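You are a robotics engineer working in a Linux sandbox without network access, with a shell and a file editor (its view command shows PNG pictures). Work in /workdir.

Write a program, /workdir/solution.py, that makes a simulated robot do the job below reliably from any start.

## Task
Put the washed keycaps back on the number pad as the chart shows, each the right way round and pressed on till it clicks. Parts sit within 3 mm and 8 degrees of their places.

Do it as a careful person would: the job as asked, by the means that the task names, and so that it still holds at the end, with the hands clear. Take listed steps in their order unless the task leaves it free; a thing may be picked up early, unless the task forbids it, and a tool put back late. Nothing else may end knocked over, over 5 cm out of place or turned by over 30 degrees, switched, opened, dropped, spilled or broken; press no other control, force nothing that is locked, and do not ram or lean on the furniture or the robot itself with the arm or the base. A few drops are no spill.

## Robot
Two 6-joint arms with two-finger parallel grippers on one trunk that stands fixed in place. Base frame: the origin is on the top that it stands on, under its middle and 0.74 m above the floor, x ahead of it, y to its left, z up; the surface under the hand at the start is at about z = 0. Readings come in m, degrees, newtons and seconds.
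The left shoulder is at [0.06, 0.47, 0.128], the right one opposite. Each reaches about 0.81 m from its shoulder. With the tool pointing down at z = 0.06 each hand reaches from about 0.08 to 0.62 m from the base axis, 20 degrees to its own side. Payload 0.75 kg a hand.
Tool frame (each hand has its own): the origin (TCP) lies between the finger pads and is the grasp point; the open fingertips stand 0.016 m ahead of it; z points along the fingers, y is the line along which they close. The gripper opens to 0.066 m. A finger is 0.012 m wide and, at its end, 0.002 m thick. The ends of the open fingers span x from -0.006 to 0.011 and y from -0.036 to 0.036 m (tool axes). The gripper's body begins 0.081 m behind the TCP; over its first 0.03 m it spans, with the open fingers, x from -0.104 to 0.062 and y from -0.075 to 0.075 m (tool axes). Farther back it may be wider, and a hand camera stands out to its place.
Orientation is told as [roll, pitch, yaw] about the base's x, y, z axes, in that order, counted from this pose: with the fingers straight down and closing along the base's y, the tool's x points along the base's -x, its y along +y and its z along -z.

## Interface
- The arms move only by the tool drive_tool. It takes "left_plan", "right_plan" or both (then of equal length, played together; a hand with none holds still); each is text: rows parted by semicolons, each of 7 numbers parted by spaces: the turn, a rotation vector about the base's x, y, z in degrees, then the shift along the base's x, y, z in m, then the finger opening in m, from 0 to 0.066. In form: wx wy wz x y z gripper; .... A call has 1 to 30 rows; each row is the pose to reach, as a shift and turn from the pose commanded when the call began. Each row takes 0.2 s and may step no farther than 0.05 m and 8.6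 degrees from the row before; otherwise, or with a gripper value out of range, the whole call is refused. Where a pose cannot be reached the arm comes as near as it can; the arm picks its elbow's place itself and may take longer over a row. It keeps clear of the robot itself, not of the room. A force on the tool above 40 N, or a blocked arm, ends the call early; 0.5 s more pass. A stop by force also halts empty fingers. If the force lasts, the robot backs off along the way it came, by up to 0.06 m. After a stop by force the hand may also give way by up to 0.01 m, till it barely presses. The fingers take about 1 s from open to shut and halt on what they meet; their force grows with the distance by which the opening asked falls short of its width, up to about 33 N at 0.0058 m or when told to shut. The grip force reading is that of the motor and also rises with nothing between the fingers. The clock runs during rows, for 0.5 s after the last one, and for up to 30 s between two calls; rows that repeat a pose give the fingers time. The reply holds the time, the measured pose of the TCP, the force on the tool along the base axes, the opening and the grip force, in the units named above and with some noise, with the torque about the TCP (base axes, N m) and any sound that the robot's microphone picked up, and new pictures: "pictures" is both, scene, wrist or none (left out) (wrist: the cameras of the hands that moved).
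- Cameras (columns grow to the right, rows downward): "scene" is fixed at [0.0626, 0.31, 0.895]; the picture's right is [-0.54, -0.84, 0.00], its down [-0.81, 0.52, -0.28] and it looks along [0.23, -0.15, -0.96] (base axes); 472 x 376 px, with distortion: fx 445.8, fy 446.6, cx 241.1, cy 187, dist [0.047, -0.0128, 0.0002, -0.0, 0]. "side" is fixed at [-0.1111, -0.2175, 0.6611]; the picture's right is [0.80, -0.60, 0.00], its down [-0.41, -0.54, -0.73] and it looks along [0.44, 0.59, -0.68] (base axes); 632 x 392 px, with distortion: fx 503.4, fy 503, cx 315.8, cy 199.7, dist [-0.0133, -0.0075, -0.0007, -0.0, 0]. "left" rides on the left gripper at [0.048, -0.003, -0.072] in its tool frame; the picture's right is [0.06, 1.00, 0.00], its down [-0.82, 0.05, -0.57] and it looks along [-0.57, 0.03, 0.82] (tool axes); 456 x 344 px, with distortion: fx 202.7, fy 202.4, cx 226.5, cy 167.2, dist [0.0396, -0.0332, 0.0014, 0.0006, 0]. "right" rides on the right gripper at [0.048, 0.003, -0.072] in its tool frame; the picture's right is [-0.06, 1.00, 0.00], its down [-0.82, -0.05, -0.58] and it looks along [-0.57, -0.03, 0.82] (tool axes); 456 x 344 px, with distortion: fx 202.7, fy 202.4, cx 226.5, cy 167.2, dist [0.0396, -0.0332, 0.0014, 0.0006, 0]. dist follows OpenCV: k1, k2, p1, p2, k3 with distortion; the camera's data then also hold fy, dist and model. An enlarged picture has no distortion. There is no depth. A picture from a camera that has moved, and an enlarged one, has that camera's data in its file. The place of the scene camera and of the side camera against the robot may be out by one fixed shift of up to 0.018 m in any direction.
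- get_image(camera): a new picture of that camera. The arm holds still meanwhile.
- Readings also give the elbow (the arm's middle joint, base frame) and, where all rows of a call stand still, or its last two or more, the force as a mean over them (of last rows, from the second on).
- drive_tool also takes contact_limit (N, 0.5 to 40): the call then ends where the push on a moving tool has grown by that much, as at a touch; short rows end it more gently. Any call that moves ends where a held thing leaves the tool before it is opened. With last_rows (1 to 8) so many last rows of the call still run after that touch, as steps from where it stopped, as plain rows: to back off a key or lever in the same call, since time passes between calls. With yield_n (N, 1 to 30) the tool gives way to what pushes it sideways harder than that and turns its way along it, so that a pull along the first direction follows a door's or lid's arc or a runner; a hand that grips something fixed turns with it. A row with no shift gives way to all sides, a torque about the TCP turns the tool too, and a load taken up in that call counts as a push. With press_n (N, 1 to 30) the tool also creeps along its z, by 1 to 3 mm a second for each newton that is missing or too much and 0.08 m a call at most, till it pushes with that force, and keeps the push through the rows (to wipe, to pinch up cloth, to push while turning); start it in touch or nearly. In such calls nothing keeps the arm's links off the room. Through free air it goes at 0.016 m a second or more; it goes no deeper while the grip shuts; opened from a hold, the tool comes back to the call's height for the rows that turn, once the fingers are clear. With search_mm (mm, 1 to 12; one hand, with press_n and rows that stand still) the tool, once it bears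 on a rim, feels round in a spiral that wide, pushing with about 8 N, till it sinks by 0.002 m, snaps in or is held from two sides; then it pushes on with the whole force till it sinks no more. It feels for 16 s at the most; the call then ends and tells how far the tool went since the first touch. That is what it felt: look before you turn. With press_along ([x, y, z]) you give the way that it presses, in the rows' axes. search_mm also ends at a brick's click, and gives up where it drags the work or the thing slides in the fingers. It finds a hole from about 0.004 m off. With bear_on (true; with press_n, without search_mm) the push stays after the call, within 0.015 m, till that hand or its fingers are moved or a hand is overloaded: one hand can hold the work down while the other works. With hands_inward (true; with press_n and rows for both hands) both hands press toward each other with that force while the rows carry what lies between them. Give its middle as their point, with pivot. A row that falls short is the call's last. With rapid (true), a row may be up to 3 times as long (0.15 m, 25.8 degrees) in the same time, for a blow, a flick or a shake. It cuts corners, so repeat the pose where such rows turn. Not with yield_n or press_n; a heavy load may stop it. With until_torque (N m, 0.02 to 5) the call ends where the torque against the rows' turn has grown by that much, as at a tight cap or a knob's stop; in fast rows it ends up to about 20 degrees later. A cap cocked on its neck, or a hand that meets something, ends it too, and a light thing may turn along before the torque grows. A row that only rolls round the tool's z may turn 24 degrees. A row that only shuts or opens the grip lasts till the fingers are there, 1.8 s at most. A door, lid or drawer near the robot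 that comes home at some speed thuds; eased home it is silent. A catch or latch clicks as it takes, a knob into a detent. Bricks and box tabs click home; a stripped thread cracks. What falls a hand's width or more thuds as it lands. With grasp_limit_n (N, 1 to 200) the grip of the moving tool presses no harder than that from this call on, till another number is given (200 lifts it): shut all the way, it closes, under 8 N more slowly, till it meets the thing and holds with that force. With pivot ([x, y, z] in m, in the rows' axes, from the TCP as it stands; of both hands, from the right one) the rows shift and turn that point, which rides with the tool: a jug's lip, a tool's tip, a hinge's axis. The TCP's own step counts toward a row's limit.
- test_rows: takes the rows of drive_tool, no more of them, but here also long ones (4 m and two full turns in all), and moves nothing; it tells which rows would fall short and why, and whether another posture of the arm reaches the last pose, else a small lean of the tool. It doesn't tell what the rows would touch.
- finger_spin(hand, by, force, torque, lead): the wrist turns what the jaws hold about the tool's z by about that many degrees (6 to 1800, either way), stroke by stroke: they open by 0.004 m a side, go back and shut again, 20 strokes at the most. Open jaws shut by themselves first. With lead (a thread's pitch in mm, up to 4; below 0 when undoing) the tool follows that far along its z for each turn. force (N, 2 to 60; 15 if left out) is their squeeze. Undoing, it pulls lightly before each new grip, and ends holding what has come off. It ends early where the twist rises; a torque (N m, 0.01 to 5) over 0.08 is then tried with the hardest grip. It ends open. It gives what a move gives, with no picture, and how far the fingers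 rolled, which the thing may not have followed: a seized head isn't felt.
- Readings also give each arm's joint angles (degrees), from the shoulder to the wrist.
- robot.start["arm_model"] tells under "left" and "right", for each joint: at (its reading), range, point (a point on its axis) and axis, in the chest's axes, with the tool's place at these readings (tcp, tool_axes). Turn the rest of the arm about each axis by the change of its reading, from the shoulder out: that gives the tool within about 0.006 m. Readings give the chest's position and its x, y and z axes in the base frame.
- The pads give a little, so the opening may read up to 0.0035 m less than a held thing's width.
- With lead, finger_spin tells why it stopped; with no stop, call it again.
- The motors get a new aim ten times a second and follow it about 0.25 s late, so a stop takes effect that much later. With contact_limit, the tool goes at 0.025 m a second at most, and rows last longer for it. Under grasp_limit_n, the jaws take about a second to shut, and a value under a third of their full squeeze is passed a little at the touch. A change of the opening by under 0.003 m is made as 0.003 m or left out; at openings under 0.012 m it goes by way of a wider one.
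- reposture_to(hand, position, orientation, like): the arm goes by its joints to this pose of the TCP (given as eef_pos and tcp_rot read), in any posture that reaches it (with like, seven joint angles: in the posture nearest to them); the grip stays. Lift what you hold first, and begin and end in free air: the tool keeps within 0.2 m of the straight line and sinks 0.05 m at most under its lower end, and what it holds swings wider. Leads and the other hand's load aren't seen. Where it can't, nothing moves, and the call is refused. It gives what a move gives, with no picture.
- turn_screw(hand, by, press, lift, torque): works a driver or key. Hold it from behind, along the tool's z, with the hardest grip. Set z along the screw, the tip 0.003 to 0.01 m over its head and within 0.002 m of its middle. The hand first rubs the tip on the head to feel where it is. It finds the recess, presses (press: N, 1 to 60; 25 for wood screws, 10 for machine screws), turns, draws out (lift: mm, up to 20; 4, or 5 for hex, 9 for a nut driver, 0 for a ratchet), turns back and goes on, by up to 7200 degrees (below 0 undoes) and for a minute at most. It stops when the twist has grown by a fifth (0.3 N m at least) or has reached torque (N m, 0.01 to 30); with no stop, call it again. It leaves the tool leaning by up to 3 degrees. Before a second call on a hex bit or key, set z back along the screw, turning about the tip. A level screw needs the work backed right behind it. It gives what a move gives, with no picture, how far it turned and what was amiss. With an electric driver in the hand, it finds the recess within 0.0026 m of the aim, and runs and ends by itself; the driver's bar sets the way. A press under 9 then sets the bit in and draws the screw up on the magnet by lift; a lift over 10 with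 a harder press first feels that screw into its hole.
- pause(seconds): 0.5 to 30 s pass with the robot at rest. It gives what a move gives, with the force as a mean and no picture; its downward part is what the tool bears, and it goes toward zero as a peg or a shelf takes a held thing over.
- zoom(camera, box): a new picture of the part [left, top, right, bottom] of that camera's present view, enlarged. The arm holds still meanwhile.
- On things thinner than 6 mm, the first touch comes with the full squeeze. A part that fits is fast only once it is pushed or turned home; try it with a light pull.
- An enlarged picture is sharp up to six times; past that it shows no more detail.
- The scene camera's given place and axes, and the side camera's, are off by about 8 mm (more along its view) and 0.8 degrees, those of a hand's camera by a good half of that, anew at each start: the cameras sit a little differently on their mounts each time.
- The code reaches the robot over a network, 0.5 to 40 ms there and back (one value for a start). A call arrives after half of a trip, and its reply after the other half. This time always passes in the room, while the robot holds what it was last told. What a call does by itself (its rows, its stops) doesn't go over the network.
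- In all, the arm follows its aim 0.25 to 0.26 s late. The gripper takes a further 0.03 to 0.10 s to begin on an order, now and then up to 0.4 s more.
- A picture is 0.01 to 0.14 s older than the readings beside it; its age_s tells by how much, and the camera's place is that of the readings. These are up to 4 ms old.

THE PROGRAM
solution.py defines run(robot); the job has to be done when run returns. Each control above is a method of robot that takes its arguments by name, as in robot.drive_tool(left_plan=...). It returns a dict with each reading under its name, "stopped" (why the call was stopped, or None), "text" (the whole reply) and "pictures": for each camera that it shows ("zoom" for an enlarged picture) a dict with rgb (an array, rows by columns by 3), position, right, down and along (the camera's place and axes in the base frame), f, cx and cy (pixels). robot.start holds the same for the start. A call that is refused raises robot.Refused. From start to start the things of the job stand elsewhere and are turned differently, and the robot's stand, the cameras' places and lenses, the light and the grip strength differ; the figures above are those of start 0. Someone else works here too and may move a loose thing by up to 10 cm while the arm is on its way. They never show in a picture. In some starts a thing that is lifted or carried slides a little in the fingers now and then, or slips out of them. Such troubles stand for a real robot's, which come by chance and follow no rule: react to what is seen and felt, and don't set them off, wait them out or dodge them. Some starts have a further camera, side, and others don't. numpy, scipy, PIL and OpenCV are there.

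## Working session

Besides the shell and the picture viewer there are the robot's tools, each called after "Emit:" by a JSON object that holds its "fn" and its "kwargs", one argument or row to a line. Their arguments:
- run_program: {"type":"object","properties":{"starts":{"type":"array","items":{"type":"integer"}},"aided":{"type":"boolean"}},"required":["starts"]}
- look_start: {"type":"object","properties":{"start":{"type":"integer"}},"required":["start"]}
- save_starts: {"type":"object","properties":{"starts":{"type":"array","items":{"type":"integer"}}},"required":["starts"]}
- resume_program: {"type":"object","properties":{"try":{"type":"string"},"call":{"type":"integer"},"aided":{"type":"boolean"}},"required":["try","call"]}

Start 0 reads:
time: 0.0
left_eef_pos: [0.3781, 0.4217, 0.2673]
left_tcp_rot: [0.2, 0.8, 0.0]
left_ft_force: [-0.3, 0.0, 0.2]
left_ft_torque: [-0.03, -0.03, 0.0]
left_gripper_width: 0.066
left_grip_force: 0.0
left_joint angles: [8.7, -6.2, 0.0, 89.6, -0.1, 97.5, 8.6]
left_elbow: [0.086, 0.466, 0.433]
right_eef_pos: [0.289, 0.001, 0.2122]
right_tcp_rot: [-0.9, 0.5, 0.2]
right_ft_force: [1.1, 1.0, 0.6]
right_ft_torque: [-0.07, 0.02, -0.03]
right_gripper_width: 0.066
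right_grip_force: 0.1
right_joint angles: [64.0, 41.8, 0.0, 28.7, 0.1, 110.5, 63.8]
right_elbow: [0.1669, -0.2499, 0.3119]
chest position: [-0.0002, 0.0001, 0.1279]
chest axes: [[1.0, 0.0, 0.0], [0.0, 1.0, 0.0], [0.0, 0.0, 1.0]]
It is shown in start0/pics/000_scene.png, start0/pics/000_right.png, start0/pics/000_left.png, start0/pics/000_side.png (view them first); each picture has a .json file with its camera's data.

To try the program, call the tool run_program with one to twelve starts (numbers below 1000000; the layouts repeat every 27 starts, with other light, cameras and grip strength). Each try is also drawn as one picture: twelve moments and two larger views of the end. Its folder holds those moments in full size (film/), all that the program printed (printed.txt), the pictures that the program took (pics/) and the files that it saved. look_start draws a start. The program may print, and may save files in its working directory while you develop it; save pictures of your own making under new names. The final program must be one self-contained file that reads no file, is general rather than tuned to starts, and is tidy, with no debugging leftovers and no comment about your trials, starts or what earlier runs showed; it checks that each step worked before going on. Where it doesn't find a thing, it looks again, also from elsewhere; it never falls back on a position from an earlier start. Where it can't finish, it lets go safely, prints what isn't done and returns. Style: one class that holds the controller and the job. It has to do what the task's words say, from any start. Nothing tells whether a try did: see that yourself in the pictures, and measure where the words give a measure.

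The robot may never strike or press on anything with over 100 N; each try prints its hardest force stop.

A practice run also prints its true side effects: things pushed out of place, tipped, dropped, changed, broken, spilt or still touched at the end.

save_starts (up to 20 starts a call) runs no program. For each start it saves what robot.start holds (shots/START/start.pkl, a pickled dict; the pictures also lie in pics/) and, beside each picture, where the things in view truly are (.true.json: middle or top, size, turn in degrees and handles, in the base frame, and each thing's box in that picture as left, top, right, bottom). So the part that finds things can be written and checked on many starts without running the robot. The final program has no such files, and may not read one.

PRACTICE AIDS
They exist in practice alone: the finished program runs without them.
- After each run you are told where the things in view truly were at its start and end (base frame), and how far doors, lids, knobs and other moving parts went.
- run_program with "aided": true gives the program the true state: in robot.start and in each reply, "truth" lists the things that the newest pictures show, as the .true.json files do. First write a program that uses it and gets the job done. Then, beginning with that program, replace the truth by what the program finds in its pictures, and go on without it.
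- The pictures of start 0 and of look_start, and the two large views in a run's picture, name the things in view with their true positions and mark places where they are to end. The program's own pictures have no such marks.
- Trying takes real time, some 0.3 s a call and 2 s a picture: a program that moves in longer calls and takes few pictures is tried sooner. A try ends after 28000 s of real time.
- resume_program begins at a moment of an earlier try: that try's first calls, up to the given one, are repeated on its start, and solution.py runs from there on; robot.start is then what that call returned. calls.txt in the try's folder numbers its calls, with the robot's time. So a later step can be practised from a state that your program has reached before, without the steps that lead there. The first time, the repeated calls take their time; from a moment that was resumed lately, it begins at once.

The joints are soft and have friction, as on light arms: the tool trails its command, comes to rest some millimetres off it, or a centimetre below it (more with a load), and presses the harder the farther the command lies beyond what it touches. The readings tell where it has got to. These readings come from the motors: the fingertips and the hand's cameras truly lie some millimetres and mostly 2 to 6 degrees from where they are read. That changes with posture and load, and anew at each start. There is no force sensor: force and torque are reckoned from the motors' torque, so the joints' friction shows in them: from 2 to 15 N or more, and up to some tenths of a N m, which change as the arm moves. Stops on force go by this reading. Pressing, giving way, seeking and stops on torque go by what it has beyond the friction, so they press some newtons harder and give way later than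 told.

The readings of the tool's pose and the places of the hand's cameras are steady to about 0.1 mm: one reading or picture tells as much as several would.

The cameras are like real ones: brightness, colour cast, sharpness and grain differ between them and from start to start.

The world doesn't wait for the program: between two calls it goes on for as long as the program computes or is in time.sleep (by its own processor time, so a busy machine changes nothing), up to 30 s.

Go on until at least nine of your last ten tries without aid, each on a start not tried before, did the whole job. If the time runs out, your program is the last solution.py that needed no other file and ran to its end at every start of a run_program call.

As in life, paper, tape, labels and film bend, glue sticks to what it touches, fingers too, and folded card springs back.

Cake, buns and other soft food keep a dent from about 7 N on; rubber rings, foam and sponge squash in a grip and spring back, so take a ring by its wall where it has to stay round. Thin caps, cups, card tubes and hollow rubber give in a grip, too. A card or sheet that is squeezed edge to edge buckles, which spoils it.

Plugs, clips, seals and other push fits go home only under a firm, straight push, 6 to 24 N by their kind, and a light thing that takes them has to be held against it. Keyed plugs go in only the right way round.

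```bash
cd /workdir; ls -laR . | head -60; cat start0/pics/*.json; nproc; free -g; python3 -c "import cv2, scipy, numpy; print(cv2.__version__, scipy.__version__, numpy.__version__)"
```

```text
.:
total 16
drwxr-xr-x  4 agent agent 4096 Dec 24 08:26 .
drwxr-xr-x 22 root  root  4096 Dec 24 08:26 ..
drwxr-xr-x  2 agent agent 4096 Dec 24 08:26 pics
drwxr-xr-x  3 agent agent 4096 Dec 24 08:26 start0

./pics:
total 8
drwxr-xr-x 2 agent agent 4096 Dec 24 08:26 .
drwxr-xr-x 4 agent agent 4096 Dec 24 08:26 ..

./start0:
total 12
drwxr-xr-x 3 agent agent 4096 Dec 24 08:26 .
drwxr-xr-x 4 agent agent 4096 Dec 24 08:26 ..
drwxr-xr-x 2 agent agent 4096 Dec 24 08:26 pics

./start0/pics:
total 1104
drwxr-xr-x 2 agent agent   4096 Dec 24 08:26 .
drwxr-xr-x 3 agent agent   4096 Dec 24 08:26 ..
-rw-r--r-- 1 agent agent    274 Jan  1  1970 000_left.json
-rw-r--r-- 1 agent agent 252065 Jan  1  1970 000_left.png
-rw-r--r-- 1 agent agent    278 Jan  1  1970 000_right.json
-rw-r--r-- 1 agent agent 234532 Jan  1  1970 000_right.png
-rw-r--r-- 1 agent agent    270 Jan  1  1970 000_scene.json
-rw-r--r-- 1 agent agent 281279 Jan  1  1970 000_scene.png
-rw-r--r-- 1 agent agent    278 Jan  1  1970 000_side.json
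-rw-r--r-- 1 agent agent 329515 Jan  1  1970 000_side.png
{"position": [0.3322, 0.419, 0.3401], "right": [-0.0588, 0.9982, 0.0037], "down": [0.8251, 0.0465, 0.563], "along": [0.5619, 0.0362, -0.8264], "f": 202.7, "cx": 226.5, "cy": 167.2, "fy": 202.4, "dist": [0.0396, -0.0332, 0.0014, 0.0006, 0], "model": "radial", "age_s": 0.099}{"position": [0.2419, 0.0045, 0.2846], "right": [0.0567, 0.9983, -0.0163], "down": [0.8221, -0.0374, 0.5681], "along": [0.5664, -0.0457, -0.8228], "f": 202.7, "cx": 226.5, "cy": 167.2, "fy": 202.4, "dist": [0.0396, -0.0332, 0.0014, 0.0006, 0], "model": "radial", "age_s": 0.092}{"position": [0.0626, 0.31, 0.895], "right": [-0.5416, -0.8406, 0.0], "down": [-0.808, 0.5206, -0.2761], "along": [0.2321, -0.1495, -0.9611], "f": 445.8, "cx": 241.1, "cy": 187.0, "fy": 446.6, "dist": [0.047, -0.0128, 0.0002, -0.0, 0], "model": "radial", "age_s": 0.095}{"position": [-0.1111, -0.2175, 0.6611], "right": [0.7989, -0.6014, 0.0], "down": [-0.4094, -0.5438, -0.7326], "along": [0.4406, 0.5853, -0.6806], "f": 503.4, "cx": 315.8, "cy": 199.7, "fy": 503.0, "dist": [-0.0133, -0.0075, -0.0007, -0.0, 0], "model": "radial", "age_s": 0.105}2
               total        used        free      shared  buff/cache   available
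Mem:               3           0           3           0           0           3
Swap:              0           0           0
4.12.0 1.16.1 2.3.5
```

View /workdir/start0/pics/000_scene.png

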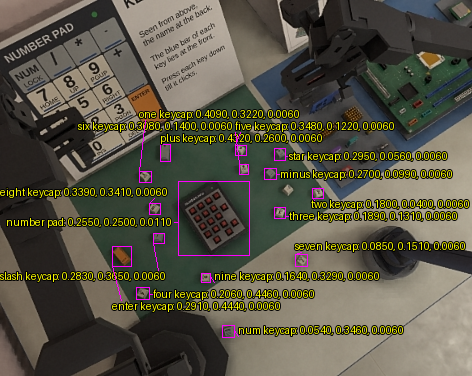

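View /workdir/start0/pics/000_right.png

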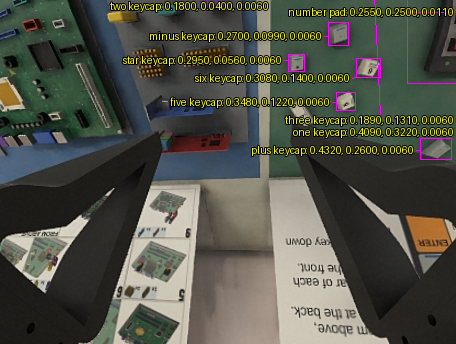

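View /workdir/start0/pics/000_left.png

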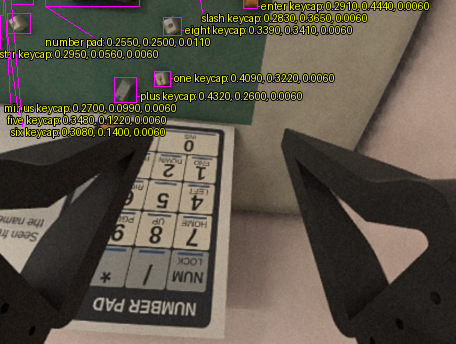

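View /workdir/start0/pics/000_side.png

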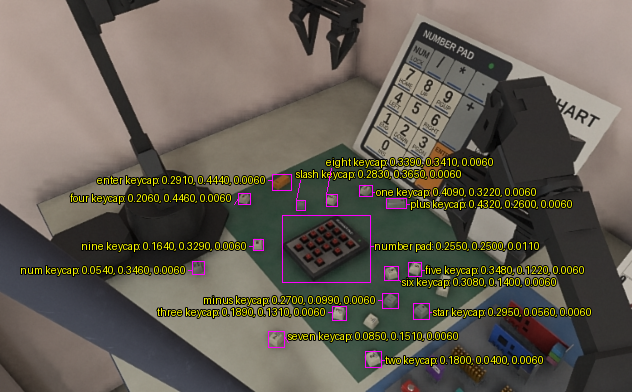

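Emit:
{"fn": "save_starts", "kwargs": {
  "starts": [0,1,2,3,4,5,6,7,8,9,10,11,12,13,14,15,16,17,18,19]
}}

```text
shots/0: start.pkl, pics/000_scene.true.json, pics/000_right.true.json, pics/000_left.true.json, pics/000_side.true.json
shots/1: start.pkl, pics/000_scene.true.json, pics/000_right.true.json, pics/000_left.true.json, pics/000_side.true.json
shots/2: start.pkl, pics/000_scene.true.json, pics/000_right.true.json, pics/000_left.true.json, pics/000_side.true.json
shots/3: start.pkl, pics/000_scene.true.json, pics/000_right.true.json, pics/000_left.true.json, pics/000_side.true.json
shots/4: start.pkl, pics/000_scene.true.json, pics/000_right.true.json, pics/000_left.true.json, pics/000_side.true.json
shots/5: start.pkl, pics/000_scene.true.json, pics/000_right.true.json, pics/000_left.true.json, pics/000_side.true.json
shots/6: start.pkl, pics/000_scene.true.json, pics/000_right.true.json, pics/000_left.true.json, pics/000_side.true.json
shots/7: start.pkl, pics/000_scene.true.json, pics/000_right.true.json, pics/000_left.true.json, pics/000_side.true.json
shots/8: start.pkl, pics/000_scene.true.json, pics/000_right.true.json, pics/000_left.true.json, pics/000_side.true.json
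shots/9: start.pkl, pics/000_scene.true.json, pics/000_right.true.json, pics/000_left.true.json, pics/000_side.true.json
shots/10: start.pkl, pics/000_scene.true.json, pics/000_right.true.json, pics/000_left.true.json, pics/000_side.true.json
shots/11: start.pkl, pics/000_scene.true.json, pics/000_right.true.json, pics/000_left.true.json, pics/000_side.true.json
shots/12: start.pkl, pics/000_scene.true.json, pics/000_right.true.json, pics/000_left.true.json, pics/000_side.true.json
shots/13: start.pkl, pics/000_scene.true.json, pics/000_right.true.json, pics/000_left.true.json, pics/000_side.true.json
shots/14: start.pkl, pics/000_scene.true.json, pics/000_right.true.json, pics/000_left.true.json, pics/000_side.true.json
shots/15: start.pkl, pics/000_scene.true.json, pics/000_right.true.json, pics/000_left.true.json, pics/000_side.true.json
shots/16: start.pkl, pics/000_scene.true.json, pics/000_right.true.json, pics/000_left.true.json, pics/000_side.true.json
shots/17: start.pkl, pics/000_scene.true.json, pics/000_right.true.json, pics/000_left.true.json, pics/000_side.true.json
shots/18: start.pkl, pics/000_scene.true.json, pics/000_right.true.json, pics/000_left.true.json, pics/000_side.true.json
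shots/19: start.pkl, pics/000_scene.true.json, pics/000_right.true.json, pics/000_left.true.json, pics/000_side.true.json
```

Emit:
{"fn": "save_starts", "kwargs": {
  "starts": [20,21,22,23,24,25,26]
}}

```text
shots/20: start.pkl, pics/000_scene.true.json, pics/000_right.true.json, pics/000_left.true.json, pics/000_side.true.json
shots/21: start.pkl, pics/000_scene.true.json, pics/000_right.true.json, pics/000_left.true.json, pics/000_side.true.json
shots/22: start.pkl, pics/000_scene.true.json, pics/000_right.true.json, pics/000_left.true.json, pics/000_side.true.json
shots/23: start.pkl, pics/000_scene.true.json, pics/000_right.true.json, pics/000_left.true.json, pics/000_side.true.json
shots/24: start.pkl, pics/000_scene.true.json, pics/000_right.true.json, pics/000_left.true.json, pics/000_side.true.json
shots/25: start.pkl, pics/000_scene.true.json, pics/000_right.true.json, pics/000_left.true.json, pics/000_side.true.json
shots/26: start.pkl, pics/000_scene.true.json, pics/000_right.true.json, pics/000_left.true.json, pics/000_side.true.json
```

```bash
cd /workdir; ls shots/0 shots/0/pics; cat shots/0/pics/000_scene.true.json | head -c 5000; echo; python3 -c "
import pickle
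s=pickle.load(open('shots/0/start.pkl','rb'))
for k,v in s.items():
    if k=='pictures':
        for c,p in v.items(): print(c,{a:(b.shape if a=='rgb' else b) for a,b in p.items()})
    else: print(k,repr(v))
"
```

```text
shots/0:
pics
start.pkl

shots/0/pics:
000_left.json
000_left.png
000_left.true.json
000_right.json
000_right.png
000_right.true.json
000_scene.json
000_scene.png
000_scene.true.json
000_side.json
000_side.png
000_side.true.json
{"time_s": 0.0, "things": [{"name": "number pad", "centre": [0.255, 0.25, 0.011], "size": [0.094, 0.124, 0.021], "yaw": -90.0, "tilt": 0, "foot_top_z": [0.0, 0.021], "box": [178, 181, 249, 255]}, {"name": "num keycap", "centre": [0.054, 0.346, 0.006], "size": [0.018, 0.018, 0.012], "yaw": -109.0, "tilt": 0, "foot_top_z": [0.0, 0.012], "box": [222, 325, 234, 337]}, {"name": "slash keycap", "centre": [0.283, 0.365, 0.006], "size": [0.018, 0.018, 0.012], "yaw": -130.0, "tilt": 0, "foot_top_z": [0.0, 0.012], "box": [153, 233, 164, 243]}, {"name": "star keycap", "centre": [0.295, 0.056, 0.006], "size": [0.018, 0.018, 0.012], "yaw": -88.0, "tilt": 0, "foot_top_z": [0.0, 0.012], "box": [274, 148, 285, 160]}, {"name": "minus keycap", "centre": [0.27, 0.099, 0.006], "size": [0.018, 0.018, 0.012], "yaw": -78.0, "tilt": 0, "foot_top_z": [0.0, 0.012], "box": [264, 168, 276, 179]}, {"name": "seven keycap", "centre": [0.085, 0.151, 0.006], "size": [0.018, 0.018, 0.012], "yaw": 110.0, "tilt": 0, "foot_top_z": [0.0, 0.012], "box": [295, 254, 307, 266]}, {"name": "eight keycap", "centre": [0.339, 0.341, 0.006], "size": [0.018, 0.018, 0.012], "yaw": 26.0, "tilt": 0, "foot_top_z": [0.0, 0.012], "box": [149, 203, 160, 214]}, {"name": "nine keycap", "centre": [0.164, 0.329, 0.006], "size": [0.018, 0.018, 0.012], "yaw": 144.0, "tilt": 0, "foot_top_z":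 [0.0, 0.012], "box": [201, 273, 210, 282]}, {"name": "plus keycap", "centre": [0.432, 0.26, 0.006], "size": [0.018, 0.037, 0.012], "yaw": -125.0, "tilt": 0, "foot_top_z": [0.0, 0.012], "box": [160, 144, 170, 161]}, {"name": "four keycap", "centre": [0.206, 0.446, 0.006], "size": [0.018, 0.018, 0.012], "yaw": 122.0, "tilt": 0, "foot_top_z": [0.0, 0.012], "box": [136, 287, 149, 299]}, {"name": "five keycap", "centre": [0.348, 0.122, 0.006], "size": [0.018, 0.018, 0.012], "yaw": -157.0, "tilt": 0, "foot_top_z": [0.0, 0.012], "box": [235, 145, 246, 155]}, {"name": "six keycap", "centre": [0.308, 0.14, 0.006], "size": [0.018, 0.018, 0.012], "yaw": -107.0, "tilt": 0, "foot_top_z": [0.0, 0.012], "box": [239, 164, 248, 174]}, {"name": "one keycap", "centre": [0.409, 0.322, 0.006], "size": [0.018, 0.018, 0.012], "yaw": -74.0, "tilt": 0, "foot_top_z": [0.0, 0.012], "box": [139, 171, 151, 182]}, {"name": "two keycap", "centre": [0.18, 0.04, 0.006], "size": [0.018, 0.018, 0.012], "yaw": 77.0, "tilt": 0, "foot_top_z": [0.0, 0.012], "box": [312, 188, 323, 198]}, {"name": "three keycap", "centre": [0.189, 0.131, 0.006], "size": [0.018, 0.018, 0.012], "yaw": 36.0, "tilt": 0, "foot_top_z": [0.0, 0.012], "box": [274, 207, 285, 218]}, {"name": "enter keycap", "centre": [0.291, 0.444, 0.006], "size": [0.018, 0.037, 0.012], "yaw": 100.0, "tilt": 0, "foot_top_z": [0.0, 0.012], "box": [112, 246, 131, 266]}]}
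stopped None
text 'time: 0.0\nleft_eef_pos: [0.3781, 0.4217, 0.2673]\nleft_tcp_rot: [0.2, 0.8, 0.0]\nleft_ft_force: [-0.3, 0.0, 0.2]\nleft_ft_torque: [-0.03, -0.03, 0.0]\nleft_gripper_width: 0.066\nleft_grip_force: 0.0\nleft_joint angles: [8.7, -6.2, 0.0, 89.6, -0.1, 97.5, 8.6]\nleft_elbow: [0.086, 0.466, 0.433]\nright_eef_pos: [0.289, 0.001, 0.2122]\nright_tcp_rot: [-0.9, 0.5, 0.2]\nright_ft_force: [1.1, 1.0, 0.6]\nright_ft_torque: [-0.07, 0.02, -0.03]\nright_gripper_width: 0.066\nright_grip_force: 0.1\nright_joint angles: [64.0, 41.8, 0.0, 28.7, 0.1, 110.5, 63.8]\nright_elbow: [0.1669, -0.2499, 0.3119]\nchest position: [-0.0002, 0.0001, 0.1279]\nchest axes: [[1.0, 0.0, 0.0], [0.0, 1.0, 0.0], [0.0, 0.0, 1.0]]'
time 0.0
left_eef_pos [0.3781, 0.4217, 0.2673]
left_tcp_rot [0.2, 0.8, 0.0]
left_ft_force [-0.3, 0.0, 0.2]
left_ft_torque [-0.03, -0.03, 0.0]
left_gripper_width 0.066
left_grip_force 0.0
left_joint angles [8.7, -6.2, 0.0, 89.6, -0.1, 97.5, 8.6]
left_elbow [0.086, 0.466, 0.433]
right_eef_pos [0.289, 0.001, 0.2122]
right_tcp_rot [-0.9, 0.5, 0.2]
right_ft_force [1.1, 1.0, 0.6]
right_ft_torque [-0.07, 0.02, -0.03]
right_gripper_width 0.066
right_grip_force 0.1
right_joint angles [64.0, 41.8, 0.0, 28.7, 0.1, 110.5, 63.8]
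right_elbow [0.1669, -0.2499, 0.3119]
chest position [-0.0002, 0.0001, 0.1279]
chest axes [[1.0, 0.0, 0.0], [0.0, 1.0, 0.0], [0.0, 0.0, 1.0]]
scene {'position': array([0.0626, 0.31  , 0.895 ]), 'right': array([-0.5416, -0.8406,  0.    ]), 'down': array([-0.808 ,  0.5206, -0.2761]), 'along': array([ 0.2321, -0.1495, -0.9611]), 'f': 445.8, 'cx': 241.1, 'cy': 187.0, 'fy': 446.6, 'dist': array([ 0.047 , -0.0128,  0.0002, -0.    ,  0.    ]), 'model': 'radial', 'age_s': 0.095, 'rgb': (376, 472, 3)}
right {'position': array([0.2419, 0.0045, 0.2846]), 'right': array([ 0.0567,  0.9983, -0.0163]), 'down': array([ 0.8221, -0.0374,  0.5681]), 'along': array([ 0.5664, -0.0457, -0.8228]), 'f': 202.7, 'cx': 226.5, 'cy': 167.2, 'fy': 202.4, 'dist': array([ 0.0396, -0.0332,  0.0014,  0.0006,  0.    ]), 'model': 'radial', 'age_s': 0.092, 'rgb': (344, 456, 3)}
left {'position': array([0.3322, 0.419 , 0.3401]), 'right': array([-0.0588,  0.9982,  0.0037]), 'down': array([0.8251, 0.0465, 0.563 ]), 'along': array([ 0.5619,  0.0362, -0.8264]), 'f': 202.7, 'cx': 226.5, 'cy': 167.2, 'fy': 202.4, 'dist': array([ 0.0396, -0.0332,  0.0014,  0.0006,  0.    ]), 'model': 'radial', 'age_s': 0.099, 'rgb': (344, 456, 3)}
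side {'position': array([-0.1111, -0.2175,  0.6611]), 'right': array([ 0.7989, -0.6014,  0.    ]), 'down': array([-0.4094, -0.5438, -0.7326]), 'along': array([ 0.4406,  0.5853, -0.6806]), 'f': 503.4, 'cx': 315.8, 'cy': 199.7, 'fy': 503.0, 'dist': array([-0.0133, -0.0075, -0.0007, -0.    ,  0.    ]), 'model': 'radial', 'age_s': 0.105, 'rgb': (392, 632, 3)}
arm_model {'left': {'at': [8.69, -6.23, 0.0, 89.64, -0.08, 97.46, 8.59], 'range': [[-175.0, 175.0], [-104.0, 70.0], [0.0, 0.0], [2.0, 178.0], [-175.0, 175.0], [-105.0, 126.0], [-175.0, 175.0]], 'point': [[0.06, 0.47, -0.048], [0.06, 0.47, 0.0], [0.06, 0.47, 0.0], [0.0863, 0.466, 0.3047], [0.2827, 0.4359, 0.3277], [0.3809, 0.4209, 0.3391], [0.3794, 0.4213, 0.2344]], 'axis': [[0.0, 0.0, -1.0], [0.1511, 0.9885, 0.0], [0.0, 0.0, 0.0], [0.1511, 0.9885, 0.0], [-0.982, 0.1501, -0.1147], [0.151, 0.9885, 0.0014], [0.0148, -0.0037, 0.9999]], 'slides': [False, False, False, False, False, False, False], 'tcp': [0.378, 0.4217, 0.1394], 'tool_axes': [[-0.9999, 0.0008, 0.014], [0.0008, 1.0, 0.0037], [-0.014, 0.0037, -0.9999]]}, 'right': {'at': [64.05, 41.81, 0.0, 28.73, 0.1, 110.47, 63.84], 'range': [[-175.0, 175.0], [-104.0, 70.0], [0.0, 0.0], [2.0, 178.0], [-175.0, 175.0], [-105.0, 126.0], [-175.0, 175.0]], 'point': [[0.06, -0.47, -0.048], [0.06, -0.47, 0.0], [0.06, -0.47, 0.0], [0.1669, -0.2503, 0.184], [0.2495, -0.0807, 0.2506], [0.2907, 0.0041, 0.2839], [0.2898, 0.0025, 0.1792]], 'axis': [[0.0, 0.0, 1.0], [-0.8992, 0.4376, 0.0], [0.0, 0.0, 0.0], [-0.8992, 0.4376, 0.0], [0.4126, 0.8478, 0.3332], [-0.8994, 0.4371, 0.0016], [-0.0091, -0.0151, -0.9998]], 'slides': [False, False, False, False, False, False, False], 'tcp': [0.289, 0.0011, 0.0842], 'tool_axes': [[-1.0, -0.0034, 0.0084], [-0.0035, 0.9999, -0.0151], [-0.0083, -0.0151, -0.9999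]]}}
```

```bash
cd /workdir; cat > mont.py <<'E'
import pickle,cv2,numpy as np,json,glob
ims=[]
for i in range(27):
    s=pickle.load(open(f'shots/{i}/start.pkl','rb'))
    im=s['pictures']['scene']['rgb'][:,:,::-1].copy()
    print(i,im.shape,s['left_eef_pos'],s['right_eef_pos'],s['chest position'],s['pictures']['scene']['position'],s['pictures']['left']['rgb'].shape,s['pictures']['left']['f'],list(s['pictures']), s['arm_model']['left']['point'][0])
    im=cv2.resize(im,(472,376))
    cv2.putText(im,str(i),(5,20),0,0.7,(0,255,255),2)
    ims.append(im)
for k in range(3):
    cv2.imwrite(f'pics/m{k}.png',np.vstack([np.hstack(ims[k*9+r*3:k*9+r*3+3]) for r in range(3)]))
E
python3 mont.py; python3 -c "
import json,glob
for i in range(27):
    T={}
    for f in glob.glob(f'shots/{i}/pics/*.true.json'):
        for t in json.load(open(f))['things']: T[t['name']]=t
    print(i,len(T),'; '.join(f\"{n.replace(' keycap','')} {t['centre'][0]:.3f} {t['centre'][1]:.3f} {t['centre'][2]:.3f} {t['yaw']:.0f} {t['tilt']}\" for n,t in T.items()))
"
```

```text
0 (376, 472, 3) [0.3781, 0.4217, 0.2673] [0.289, 0.001, 0.2122] [-0.0002, 0.0001, 0.1279] [0.0626 0.31   0.895 ] (344, 456, 3) 202.7 ['scene', 'right', 'left', 'side'] [0.06, 0.47, -0.048]
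1 (376, 472, 3) [0.2663, 0.3906, 0.3066] [0.3954, -0.469, 0.2034] [0.0001, 0.0, 0.1279] [0.0114 0.2639 1.0977] (344, 456, 3) 202.7 ['scene', 'right', 'left', 'side'] [0.06, 0.47, -0.048]
2 (376, 472, 3) [0.3919, 0.3872, 0.2487] [0.3955, -0.4697, 0.2037] [-0.0, -0.0001, 0.128] [0.258  0.0896 1.0995] (344, 456, 3) 202.7 ['scene', 'right', 'left', 'side'] [0.06, 0.47, -0.048]
3 (376, 472, 3) [0.4465, 0.3668, 0.2141] [0.2876, -0.0258, 0.2121] [0.0002, -0.0002, 0.1281] [-0.0794  0.2394  0.933 ] (344, 456, 3) 202.7 ['scene', 'right', 'left', 'side'] [0.06, 0.47, -0.048]
4 (376, 472, 3) [0.2527, 0.3799, 0.339] [0.3952, -0.4701, 0.2032] [0.0001, -0.0, 0.128] [-0.0072  0.2093  1.0868] (344, 456, 3) 202.7 ['scene', 'right', 'left', 'side'] [0.06, 0.47, -0.048]
5 (376, 472, 3) [0.3632, 0.3915, 0.2894] [0.3953, -0.4692, 0.2033] [0.0001, 0.0001, 0.1281] [0.1752 0.0842 1.0784] (344, 456, 3) 202.7 ['scene', 'right', 'left', 'side'] [0.06, 0.47, -0.048]
6 (376, 472, 3) [0.2942, 0.2978, 0.3313] [0.2886, -0.012, 0.2136] [0.0001, 0.0, 0.128] [0.0984 0.1769 0.9708] (344, 456, 3) 202.7 ['scene', 'right', 'left', 'side'] [0.06, 0.47, -0.048]
7 (376, 472, 3) [0.3109, 0.4276, 0.2852] [0.3956, -0.4711, 0.2037] [-0.0001, -0.0002, 0.128] [-0.2072 -0.4494  0.9739] (344, 456, 3) 202.7 ['scene', 'right', 'left', 'side'] [0.06, 0.47, -0.048]
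8 (376, 472, 3) [0.2682, 0.3214, 0.3419] [0.289, -0.006, 0.2122] [0.0002, -0.0003, 0.128] [0.2341 0.0896 0.9428] (344, 456, 3) 202.7 ['scene', 'right', 'left', 'side'] [0.06, 0.47, -0.048]
9 (376, 472, 3) [0.2971, 0.2942, 0.3317] [0.3951, -0.4701, 0.2035] [0.0, -0.0001, 0.128] [ 0.4107 -0.0174  1.115 ] (344, 456, 3) 202.7 ['scene', 'right', 'left', 'side'] [0.06, 0.47, -0.048]
10 (376, 472, 3) [0.3192, 0.3407, 0.267] [0.2884, -0.0045, 0.2121] [0.0001, 0.0, 0.1279] [0.148  0.0135 0.9326] (344, 456, 3) 202.7 ['scene', 'right', 'left', 'side'] [0.06, 0.47, -0.048]
11 (376, 472, 3) [0.345, 0.4676, 0.2964] [0.2885, 0.0089, 0.2151] [-0.0002, -0.0, 0.1279] [-0.0433 -0.3697  0.7277] (344, 456, 3) 202.7 ['scene', 'right', 'left', 'side'] [0.06, 0.47, -0.048]
12 (376, 472, 3) [0.3561, 0.3465, 0.2564] [0.3956, -0.4709, 0.2035] [-0.0001, 0.0002, 0.1279] [ 0.0045 -0.0655  1.0733] (344, 456, 3) 202.7 ['scene', 'right', 'left', 'side'] [0.06, 0.47, -0.048]
13 (376, 472, 3) [0.2996, 0.4013, 0.3257] [0.3956, -0.4707, 0.2034] [-0.0001, 0.0001, 0.1281] [ 0.1263 -0.906   0.3797] (344, 456, 3) 202.7 ['scene', 'right', 'left', 'side'] [0.06, 0.47, -0.048]
14 (376, 472, 3) [0.2836, 0.3482, 0.3112] [0.3953, -0.4695, 0.2031] [-0.0001, 0.0, 0.128] [ 0.1469 -0.8763  0.5328] (344, 456, 3) 202.7 ['scene', 'right', 'left', 'side'] [0.06, 0.47, -0.048]
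15 (376, 472, 3) [0.2726, 0.3173, 0.3319] [0.3956, -0.4696, 0.2038] [-0.0002, 0.0001, 0.1281] [0.271  0.0131 1.1553] (344, 456, 3) 202.7 ['scene', 'right', 'left', 'side'] [0.06, 0.47, -0.048]
16 (376, 472, 3) [0.3217, 0.4648, 0.3331] [0.3951, -0.4707, 0.2029] [-0.0, -0.0001, 0.1281] [0.0734 0.3356 1.0288] (344, 456, 3) 202.7 ['scene', 'right', 'left', 'side'] [0.06, 0.47, -0.048]
17 (376, 472, 3) [0.3247, 0.4212, 0.2409] [0.3955, -0.4693, 0.2032] [-0.0003, 0.0001, 0.1282] [-0.0703  0.1952  1.0628] (344, 456, 3) 202.7 ['scene', 'right', 'left', 'side'] [0.06, 0.47, -0.048]
18 (376, 472, 3) [0.3143, 0.2756, 0.2882] [0.3513, -0.0353, 0.2124] [0.0, -0.0001, 0.1279] [0.1224 0.0118 0.9504] (344, 456, 3) 202.7 ['scene', 'right', 'left', 'side'] [0.06, 0.47, -0.048]
19 (376, 472, 3) [0.3322, 0.411, 0.3058] [0.3954, -0.4692, 0.2031] [-0.0002, -0.0002, 0.1279] [-0.3236 -0.5777  0.775 ] (344, 456, 3) 202.7 ['scene', 'right', 'left', 'side'] [0.06, 0.47, -0.048]
20 (376, 472, 3) [0.3168, 0.3243, 0.2792] [0.2879, -0.0179, 0.2136] [-0.0, 0.0001, 0.1279] [0.0027 0.0894 0.899 ] (344, 456, 3) 202.7 ['scene', 'right', 'left', 'side'] [0.06, 0.47, -0.048]
21 (376, 472, 3) [0.3051, 0.3321, 0.2777] [0.2892, 0.0043, 0.2129] [-0.0, 0.0001, 0.128] [0.0704 0.259  0.9518] (344, 456, 3) 202.7 ['scene', 'right', 'left', 'side'] [0.06, 0.47, -0.048]
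22 (376, 472, 3) [0.3556, 0.2979, 0.2886] [0.289, 0.0085, 0.2123] [0.0001, 0.0, 0.128] [0.0115 0.1735 0.9593] (344, 456, 3) 202.7 ['scene', 'right', 'left', 'side'] [0.06, 0.47, -0.048]
23 (376, 472, 3) [0.3109, 0.3642, 0.2454] [0.2881, -0.0094, 0.2136] [0.0, -0.0002, 0.1279] [0.0177 0.1098 0.9111] (344, 456, 3) 202.7 ['scene', 'right', 'left', 'side'] [0.06, 0.47, -0.048]
24 (376, 472, 3) [0.3051, 0.2868, 0.3255] [0.3955, -0.4702, 0.2036] [-0.0001, 0.0001, 0.1281] [-0.3039  0.4423  0.6939] (344, 456, 3) 202.7 ['scene', 'right', 'left', 'side'] [0.06, 0.47, -0.048]
25 (376, 472, 3) [0.3578, 0.2831, 0.2143] [0.2882, -0.0147, 0.2125] [0.0, -0.0002, 0.1279] [0.0219 0.3479 0.9469] (344, 456, 3) 202.7 ['scene', 'right', 'left', 'side'] [0.06, 0.47, -0.048]
26 (376, 472, 3) [0.3942, 0.3326, 0.2531] [0.2887, -0.0029, 0.2132] [0.0001, 0.0, 0.128] [0.0689 0.2599 0.9139] (344, 456, 3) 202.7 ['scene', 'right', 'left', 'side'] [0.06, 0.47, -0.048]
0 16 number pad 0.255 0.250 0.011 -90 0; num 0.054 0.346 0.006 -109 0; slash 0.283 0.365 0.006 -130 0; star 0.295 0.056 0.006 -88 0; minus 0.270 0.099 0.006 -78 0; seven 0.085 0.151 0.006 110 0; eight 0.339 0.341 0.006 26 0; nine 0.164 0.329 0.006 144 0; plus 0.432 0.260 0.006 -125 0; four 0.206 0.446 0.006 122 0; five 0.348 0.122 0.006 -157 0; six 0.308 0.140 0.006 -107 0; one 0.409 0.322 0.006 -74 0; two 0.180 0.040 0.006 77 0; three 0.189 0.131 0.006 36 0; enter 0.291 0.444 0.006 100 0
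1 16 number pad 0.305 0.250 0.011 -90 0; num 0.106 0.350 0.006 83 0; slash 0.316 0.352 0.006 -143 0; star 0.267 0.133 0.006 -124 0; minus 0.169 0.231 0.006 -86 0; seven 0.184 0.171 0.006 46 0; eight 0.199 0.270 0.006 -110 0; nine 0.144 0.278 0.006 -114 0; plus 0.449 0.233 0.006 57 0; four 0.243 0.422 0.006 80 0; five 0.369 0.083 0.006 143 0; six 0.321 0.141 0.006 97 0; one 0.268 0.355 0.006 -62 0; two 0.096 0.138 0.006 -164 0; three 0.284 0.177 0.006 12 0; enter 0.409 0.330 0.006 -161 0
2 16 number pad 0.255 0.150 0.011 -90 0; num 0.108 0.276 0.006 -138 0; slash 0.370 0.194 0.006 -54 0; star 0.428 -0.057 0.006 -133 0; minus 0.105 0.146 0.006 -69 0; seven 0.187 0.028 0.006 -109 0; eight 0.140 0.205 0.006 -101 0; nine 0.134 0.352 0.006 90 0; plus 0.435 0.158 0.006 121 0; four 0.190 0.342 0.006 -29 0; five 0.362 0.018 0.006 -56 0; six 0.297 0.054 0.006 -108 0; one 0.300 0.275 0.006 17 0; two 0.186 -0.061 0.006 108 0; three 0.227 0.033 0.006 -23 0; enter 0.384 0.328 0.006 -16 0
3 16 number pad 0.255 0.150 0.011 -90 0; num 0.043 0.323 0.006 100 0; slash 0.343 0.253 0.006 -101 0; star 0.281 -0.064 0.006 -110 0; minus 0.174 0.245 0.006 -59 0; seven 0.074 0.049 0.006 8 0; eight 0.193 0.321 0.006 -102 0; nine 0.102 0.224 0.006 -152 0; plus 0.358 0.025 0.006 117 0; four 0.249 0.435 0.006 -4 0; five 0.387 0.079 0.006 166 0; six 0.183 0.072 0.006 -32 0; one 0.395 0.172 0.006 121 0; two 0.153 0.024 0.006 177 0; three 0.237 0.041 0.006 -3 0; enter 0.367 0.303 0.006 -105 0
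4 16 number pad 0.255 0.200 0.011 -90 0; num 0.182 0.428 0.006 50 0; slash 0.120 0.244 0.006 -91 0; star 0.314 -0.030 0.006 -65 0; minus 0.106 0.158 0.006 -23 0; seven 0.171 -0.016 0.006 -165 0; eight 0.170 0.310 0.006 -137 0; nine 0.218 0.293 0.006 -137 0; plus 0.358 0.133 0.006 104 0; four 0.321 0.391 0.006 -175 0; five 0.221 0.061 0.006 -69 0; six 0.323 0.077 0.006 -72 0; one 0.271 0.338 0.006 60 0; two 0.145 0.042 0.006 124 0; three 0.283 0.088 0.006 -58 0; enter 0.351 0.336 0.006 -84 0
5 16 number pad 0.305 0.200 0.011 -90 0; num 0.043 0.343 0.006 5 0; slash 0.390 0.304 0.006 -85 0; star 0.457 0.060 0.006 -150 0; minus 0.170 0.224 0.006 -38 0; seven 0.162 0.086 0.006 177 0; eight 0.279 0.298 0.006 -122 0; nine 0.182 0.341 0.006 -118 0; plus 0.463 0.201 0.006 -65 0; four 0.220 0.406 0.006 -47 0; five 0.234 0.065 0.006 137 0; six 0.339 0.100 0.006 144 0; one 0.289 0.381 0.006 51 0; two 0.125 -0.057 0.006 -84 0; three 0.270 0.112 0.006 -90 0; enter 0.420 0.246 0.006 95 0
6 16 number pad 0.383 0.212 0.011 -88 0; num 0.240 0.308 0.006 -36 0; slash 0.266 0.270 0.006 -96 0; star 0.421 0.124 0.006 -70 0; minus 0.235 0.183 0.006 91 0; seven 0.209 0.030 0.006 -80 0; eight 0.216 0.231 0.006 -95 0; nine 0.117 0.248 0.006 -60 0; plus 0.426 0.059 0.006 109 0; four 0.403 0.342 0.006 -153 0; five 0.293 0.148 0.006 -76 0; six 0.338 0.046 0.006 -49 0; one 0.320 0.350 0.006 171 0; two 0.158 0.130 0.006 162 0; three 0.277 0.203 0.006 68 0; enter 0.451 0.376 0.006 -46 0
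7 16 number pad 0.255 0.250 0.011 -90 0; num 0.043 0.339 0.006 140 0; slash 0.230 0.342 0.006 -108 0; star 0.317 0.159 0.006 -126 0; minus 0.046 0.242 0.006 3 0; seven 0.074 0.176 0.006 107 0; eight 0.164 0.282 0.006 10 0; nine 0.176 0.410 0.006 -101 0; plus 0.402 0.201 0.006 118 0; four 0.222 0.482 0.006 -109 0; five 0.288 0.100 0.006 -7 0; six 0.249 0.174 0.006 155 0; one 0.393 0.269 0.006 -14 0; two 0.066 0.038 0.006 -100 0; three 0.093 0.254 0.006 -130 0; enter 0.360 0.352 0.006 -156 0
8 16 number pad 0.305 0.200 0.011 -90 0; num 0.216 0.409 0.006 68 0; slash 0.204 0.278 0.006 58 0; star 0.418 0.004 0.006 60 0; minus 0.269 0.065 0.006 -137 0; seven 0.164 0.082 0.006 21 0; eight 0.381 0.374 0.006 -130 0; nine 0.148 0.355 0.006 -7 0; plus 0.404 0.239 0.006 45 0; four 0.247 0.367 0.006 -102 0; five 0.376 0.034 0.006 -60 0; six 0.365 0.090 0.006 -58 0; one 0.369 0.297 0.006 12 0; two 0.181 -0.017 0.006 -37 0; three 0.227 0.121 0.006 -53 0; enter 0.440 0.330 0.006 -74 0
9 16 number pad 0.305 0.150 0.011 -90 0; num 0.099 0.265 0.006 -48 0; slash 0.388 0.224 0.006 -80 0; star 0.286 0.028 0.006 -75 0; minus 0.173 0.202 0.006 -157 0; seven 0.178 0.083 0.006 75 0; eight 0.299 0.242 0.006 -139 0; nine 0.233 0.285 0.006 -9 0; plus 0.426 0.049 0.006 33 0; four 0.261 0.359 0.006 159 0; five 0.413 0.138 0.006 154 0; six 0.362 0.031 0.006 33 0; one 0.328 0.354 0.006 82 0; two 0.164 0.007 0.006 174 0; three 0.319 0.073 0.006 159 0; enter 0.455 0.330 0.006 102 0
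10 16 number pad 0.305 0.200 0.011 -90 0; num 0.345 0.458 0.006 -82 0; slash 0.427 0.258 0.006 22 0; star 0.384 -0.016 0.006 -65 0; minus 0.214 0.183 0.006 -68 0; seven 0.160 0.170 0.006 -106 0; eight 0.332 0.360 0.006 -145 0; nine 0.293 0.310 0.006 17 0; plus 0.406 0.135 0.006 126 0; four 0.444 0.410 0.006 123 0; five 0.411 0.187 0.006 -54 0; six 0.210 0.138 0.006 -42 0; one 0.478 0.319 0.006 -168 0; two 0.205 0.015 0.006 131 0; three 0.307 0.078 0.006 -17 0; enter 0.358 0.311 0.006 93 0
11 16 number pad 0.255 0.150 0.011 -90 0; num 0.085 0.328 0.006 -129 0; slash 0.245 0.236 0.006 -102 0; star 0.357 -0.062 0.006 -20 0; minus 0.085 0.143 0.006 -144 0; seven 0.076 0.049 0.006 -175 0; eight 0.268 0.335 0.006 -74 0; nine 0.137 0.282 0.006 -121 0; plus 0.378 0.140 0.006 165 0; four 0.334 0.373 0.006 -11 0; five 0.380 0.082 0.006 -177 0; six 0.178 0.058 0.006 -71 0; one 0.303 0.236 0.006 19 0; two 0.134 -0.028 0.006 -107 0; three 0.315 0.076 0.006 -20 0; enter 0.337 0.290 0.006 113 0
12 16 number pad 0.255 0.150 0.011 -90 0; num 0.189 0.261 0.006 -40 0; slash 0.308 0.245 0.006 -105 0; star 0.333 -0.077 0.006 -91 0; minus 0.137 0.072 0.006 106 0; seven 0.194 -0.014 0.006 -79 0; eight 0.230 0.263 0.006 -120 0; nine 0.154 0.350 0.006 -82 0; plus 0.426 0.164 0.006 -102 0; four 0.238 0.394 0.006 -75 0; five 0.402 0.010 0.006 -136 0; six 0.370 0.193 0.006 77 0; one 0.281 0.330 0.006 156 0; two 0.071 -0.001 0.006 95 0; three 0.187 0.030 0.006 -126 0; enter 0.374 0.325 0.006 -110 0
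13 16 number pad 0.305 0.200 0.011 -90 0; num 0.328 0.531 0.006 -176 0; slash 0.276 0.287 0.006 -168 0; star 0.369 0.005 0.006 -82 0; minus 0.142 0.231 0.006 160 0; seven 0.188 0.058 0.006 -95 0; eight 0.163 0.329 0.006 -142 0; nine 0.319 0.295 0.006 25 0; plus 0.471 0.201 0.006 43 0; four 0.198 0.486 0.006 -146 0; five 0.384 0.064 0.006 -35 0; six 0.396 0.123 0.006 -41 0; one 0.408 0.329 0.006 26 0; two 0.289 0.073 0.006 -94 0; three 0.203 0.218 0.006 171 0; enter 0.416 0.270 0.006 -42 0
14 16 number pad 0.255 0.200 0.011 -90 0; num 0.307 0.439 0.006 160 0; slash 0.161 0.299 0.006 -81 0; star 0.295 0.024 0.006 -112 0; minus 0.147 0.210 0.006 -74 0; seven 0.148 0.116 0.006 170 0; eight 0.204 0.342 0.006 -96 0; nine 0.019 0.243 0.006 -74 0; plus 0.370 0.162 0.006 160 0; four 0.230 0.298 0.006 -6 0; five 0.282 0.064 0.006 15 0; six 0.283 0.110 0.006 -92 0; one 0.247 0.383 0.006 10 0; two 0.197 0.013 0.006 169 0; three 0.195 0.089 0.006 -45 0; enter 0.387 0.283 0.006 151 0
15 16 number pad 0.305 0.250 0.011 -90 0; num 0.186 0.444 0.006 168 0; slash 0.212 0.294 0.006 153 0; star 0.415 0.135 0.006 -33 0; minus 0.159 0.196 0.006 -60 0; seven 0.225 0.143 0.006 163 0; eight 0.314 0.434 0.006 -141 0; nine 0.138 0.245 0.006 -39 0; plus 0.430 0.246 0.006 20 0; four 0.377 0.518 0.006 -11 0; five 0.404 0.183 0.006 103 0; six 0.345 0.137 0.006 -71 0; one 0.277 0.343 0.006 55 0; two 0.119 0.159 0.006 -14 0; three 0.209 0.194 0.006 -122 0; enter 0.401 0.449 0.006 135 0
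16 16 number pad 0.305 0.200 0.011 -90 0; num 0.368 0.404 0.006 -83 0; slash 0.257 0.288 0.006 -148 0; star 0.332 0.015 0.006 41 0; minus 0.171 0.127 0.006 -91 0; seven 0.184 0.084 0.006 -94 0; eight 0.237 0.338 0.006 26 0; nine 0.155 0.261 0.006 -126 0; plus 0.460 0.175 0.006 -135 0; four 0.267 0.424 0.006 -94 0; five 0.406 0.034 0.006 -49 0; six 0.381 0.086 0.006 171 0; one 0.329 0.360 0.006 -14 0; two 0.225 0.110 0.006 -18 0; three 0.326 0.067 0.006 -171 0; enter 0.438 0.263 0.006 12 0
17 16 number pad 0.305 0.200 0.011 -90 0; num 0.317 0.493 0.006 -165 0; slash 0.329 0.288 0.006 -29 0; star 0.370 -0.007 0.006 -79 0; minus 0.166 0.142 0.006 -38 0; seven 0.209 0.053 0.006 92 0; eight 0.187 0.334 0.006 -110 0; nine 0.256 0.291 0.006 35 0; plus 0.410 0.076 0.006 168 0; four 0.266 0.343 0.006 30 0; five 0.482 0.132 0.006 -64 0; six 0.445 0.185 0.006 -84 0; one 0.366 0.345 0.006 -174 0; two 0.132 0.073 0.006 -66 0; three 0.312 0.086 0.006 -116 0; enter 0.441 0.263 0.006 180 0
18 16 number pad 0.255 0.150 0.011 -90 0; num 0.156 0.221 0.006 -99 0; slash 0.135 0.132 0.006 -114 0; star 0.340 -0.062 0.006 -78 0; minus 0.156 0.067 0.006 127 0; seven 0.068 0.098 0.006 -133 0; eight 0.332 0.279 0.006 -69 0; nine 0.164 0.334 0.006 123 0; plus 0.368 0.108 0.006 8 0; four 0.301 0.230 0.006 138 0; five 0.184 0.011 0.006 -80 0; six 0.307 0.014 0.006 -64 0; one 0.186 0.266 0.006 61 0; two 0.123 -0.030 0.006 113 0; three 0.312 0.054 0.006 -14 0; enter 0.376 0.165 0.006 -94 0
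19 16 number pad 0.255 0.150 0.011 -90 0; num 0.146 0.329 0.006 -13 0; slash 0.329 0.268 0.006 158 0; star 0.406 0.081 0.006 -125 0; minus 0.102 0.091 0.006 -120 0; seven 0.106 0.030 0.006 -78 0; eight 0.146 0.182 0.006 -104 0; nine 0.214 0.232 0.006 -4 0; plus 0.391 0.141 0.006 157 0; four 0.389 0.421 0.006 -55 0; five 0.160 0.069 0.006 -107 0; six 0.299 0.038 0.006 12 0; one 0.226 0.271 0.006 9 0; two 0.122 -0.080 0.006 62 0; three 0.215 0.036 0.006 -116 0; enter 0.404 0.216 0.006 44 0
20 16 number pad 0.361 0.182 0.011 -113 0; num 0.186 0.275 0.006 74 0; slash 0.152 0.205 0.006 -177 0; star 0.423 -0.009 0.006 -113 0; minus 0.247 0.187 0.006 -176 0; seven 0.192 0.041 0.006 28 0; eight 0.254 0.310 0.006 -104 0; nine 0.164 0.322 0.006 -84 0; plus 0.290 0.029 0.006 -157 0; four 0.253 0.253 0.006 -16 0; five 0.249 0.008 0.006 -82 0; six 0.354 0.044 0.006 -87 0; one 0.214 0.222 0.006 -8 0; two 0.141 -0.045 0.006 26 0; three 0.260 0.080 0.006 12 0; enter 0.323 0.349 0.006 52 0
21 16 number pad 0.275 0.198 0.011 -76 0; num 0.231 0.505 0.006 -70 0; slash 0.412 0.230 0.006 -101 0; star 0.325 -0.007 0.006 47 0; minus 0.194 0.064 0.006 178 0; seven 0.117 0.110 0.006 55 0; eight 0.199 0.305 0.006 -114 0; nine 0.163 0.242 0.006 -129 0; plus 0.389 0.129 0.006 147 0; four 0.098 0.332 0.006 -152 0; five 0.376 0.042 0.006 -59 0; six 0.326 0.078 0.006 136 0; one 0.384 0.344 0.006 21 0; two 0.158 0.105 0.006 -123 0; three 0.165 0.188 0.006 -106 0; enter 0.383 0.396 0.006 113 0
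22 16 number pad 0.305 0.150 0.011 -90 0; num 0.230 0.371 0.006 48 0; slash 0.208 0.178 0.006 -45 0; star 0.209 0.070 0.006 -138 0; minus 0.178 0.229 0.006 93 0; seven 0.218 -0.005 0.006 61 0; eight 0.252 0.294 0.006 -174 0; nine 0.084 0.239 0.006 41 0; plus 0.422 0.095 0.006 -164 0; four 0.288 0.339 0.006 53 0; five 0.331 -0.012 0.006 -116 0; six 0.323 0.029 0.006 -5 0; one 0.428 0.203 0.006 -36 0; two 0.104 0.032 0.006 -126 0; three 0.283 0.067 0.006 -28 0; enter 0.367 0.254 0.006 97 0
23 16 number pad 0.327 0.197 0.011 -2 0; num 0.112 0.352 0.006 -123 0; slash 0.288 0.316 0.006 -111 0; star 0.334 -0.007 0.006 -66 0; minus 0.171 0.101 0.006 -62 0; seven 0.246 0.179 0.006 -15 0; eight 0.247 0.267 0.006 37 0; nine 0.108 0.243 0.006 150 0; plus 0.415 0.132 0.006 -68 0; four 0.219 0.440 0.006 -141 0; five 0.240 0.136 0.006 -103 0; six 0.240 0.059 0.006 -179 0; one 0.410 0.201 0.006 -169 0; two 0.181 0.033 0.006 36 0; three 0.172 0.155 0.006 -51 0; enter 0.387 0.376 0.006 -127 0
24 16 number pad 0.305 0.150 0.011 -90 0; num 0.308 0.334 0.006 42 0; slash 0.280 0.238 0.006 -94 0; star 0.406 -0.017 0.006 -89 0; minus 0.213 0.158 0.006 11 0; seven 0.168 -0.008 0.006 -16 0; eight 0.212 0.255 0.006 -49 0; nine 0.110 0.259 0.006 162 0; plus 0.400 0.055 0.006 -73 0; four 0.219 0.300 0.006 18 0; five 0.321 -0.019 0.006 -99 0; six 0.352 0.030 0.006 26 0; one 0.391 0.339 0.006 23 0; two 0.099 -0.023 0.006 -127 0; three 0.201 0.086 0.006 -13 0; enter 0.454 0.261 0.006 20 0
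25 16 number pad 0.305 0.150 0.011 -90 0; num 0.189 0.377 0.006 -134 0; slash 0.322 0.259 0.006 172 0; star 0.352 -0.035 0.006 -37 0; minus 0.151 0.081 0.006 125 0; seven 0.122 0.125 0.006 -99 0; eight 0.189 0.312 0.006 -40 0; nine 0.154 0.260 0.006 -10 0; plus 0.400 0.050 0.006 -119 0; four 0.202 0.267 0.006 -141 0; five 0.235 0.007 0.006 -68 0; six 0.244 0.067 0.006 -47 0; one 0.264 0.286 0.006 130 0; two 0.159 0.000 0.006 -63 0; three 0.311 0.019 0.006 -49 0; enter 0.406 0.169 0.006 3 0
26 16 number pad 0.368 0.143 0.011 -90 0; num 0.196 0.355 0.006 -145 0; slash 0.229 0.193 0.006 5 0; star 0.448 -0.019 0.006 72 0; minus 0.279 0.060 0.006 171 0; seven 0.160 0.100 0.006 116 0; eight 0.278 0.253 0.006 -145 0; nine 0.213 0.154 0.006 16 0; plus 0.426 0.051 0.006 49 0; four 0.148 0.353 0.006 115 0; five 0.218 0.057 0.006 -172 0; six 0.355 0.062 0.006 -70 0; one 0.309 0.380 0.006 151 0; two 0.110 0.079 0.006 -104 0; three 0.232 0.108 0.006 -11 0; enter 0.398 0.242 0.006 -80 0
```

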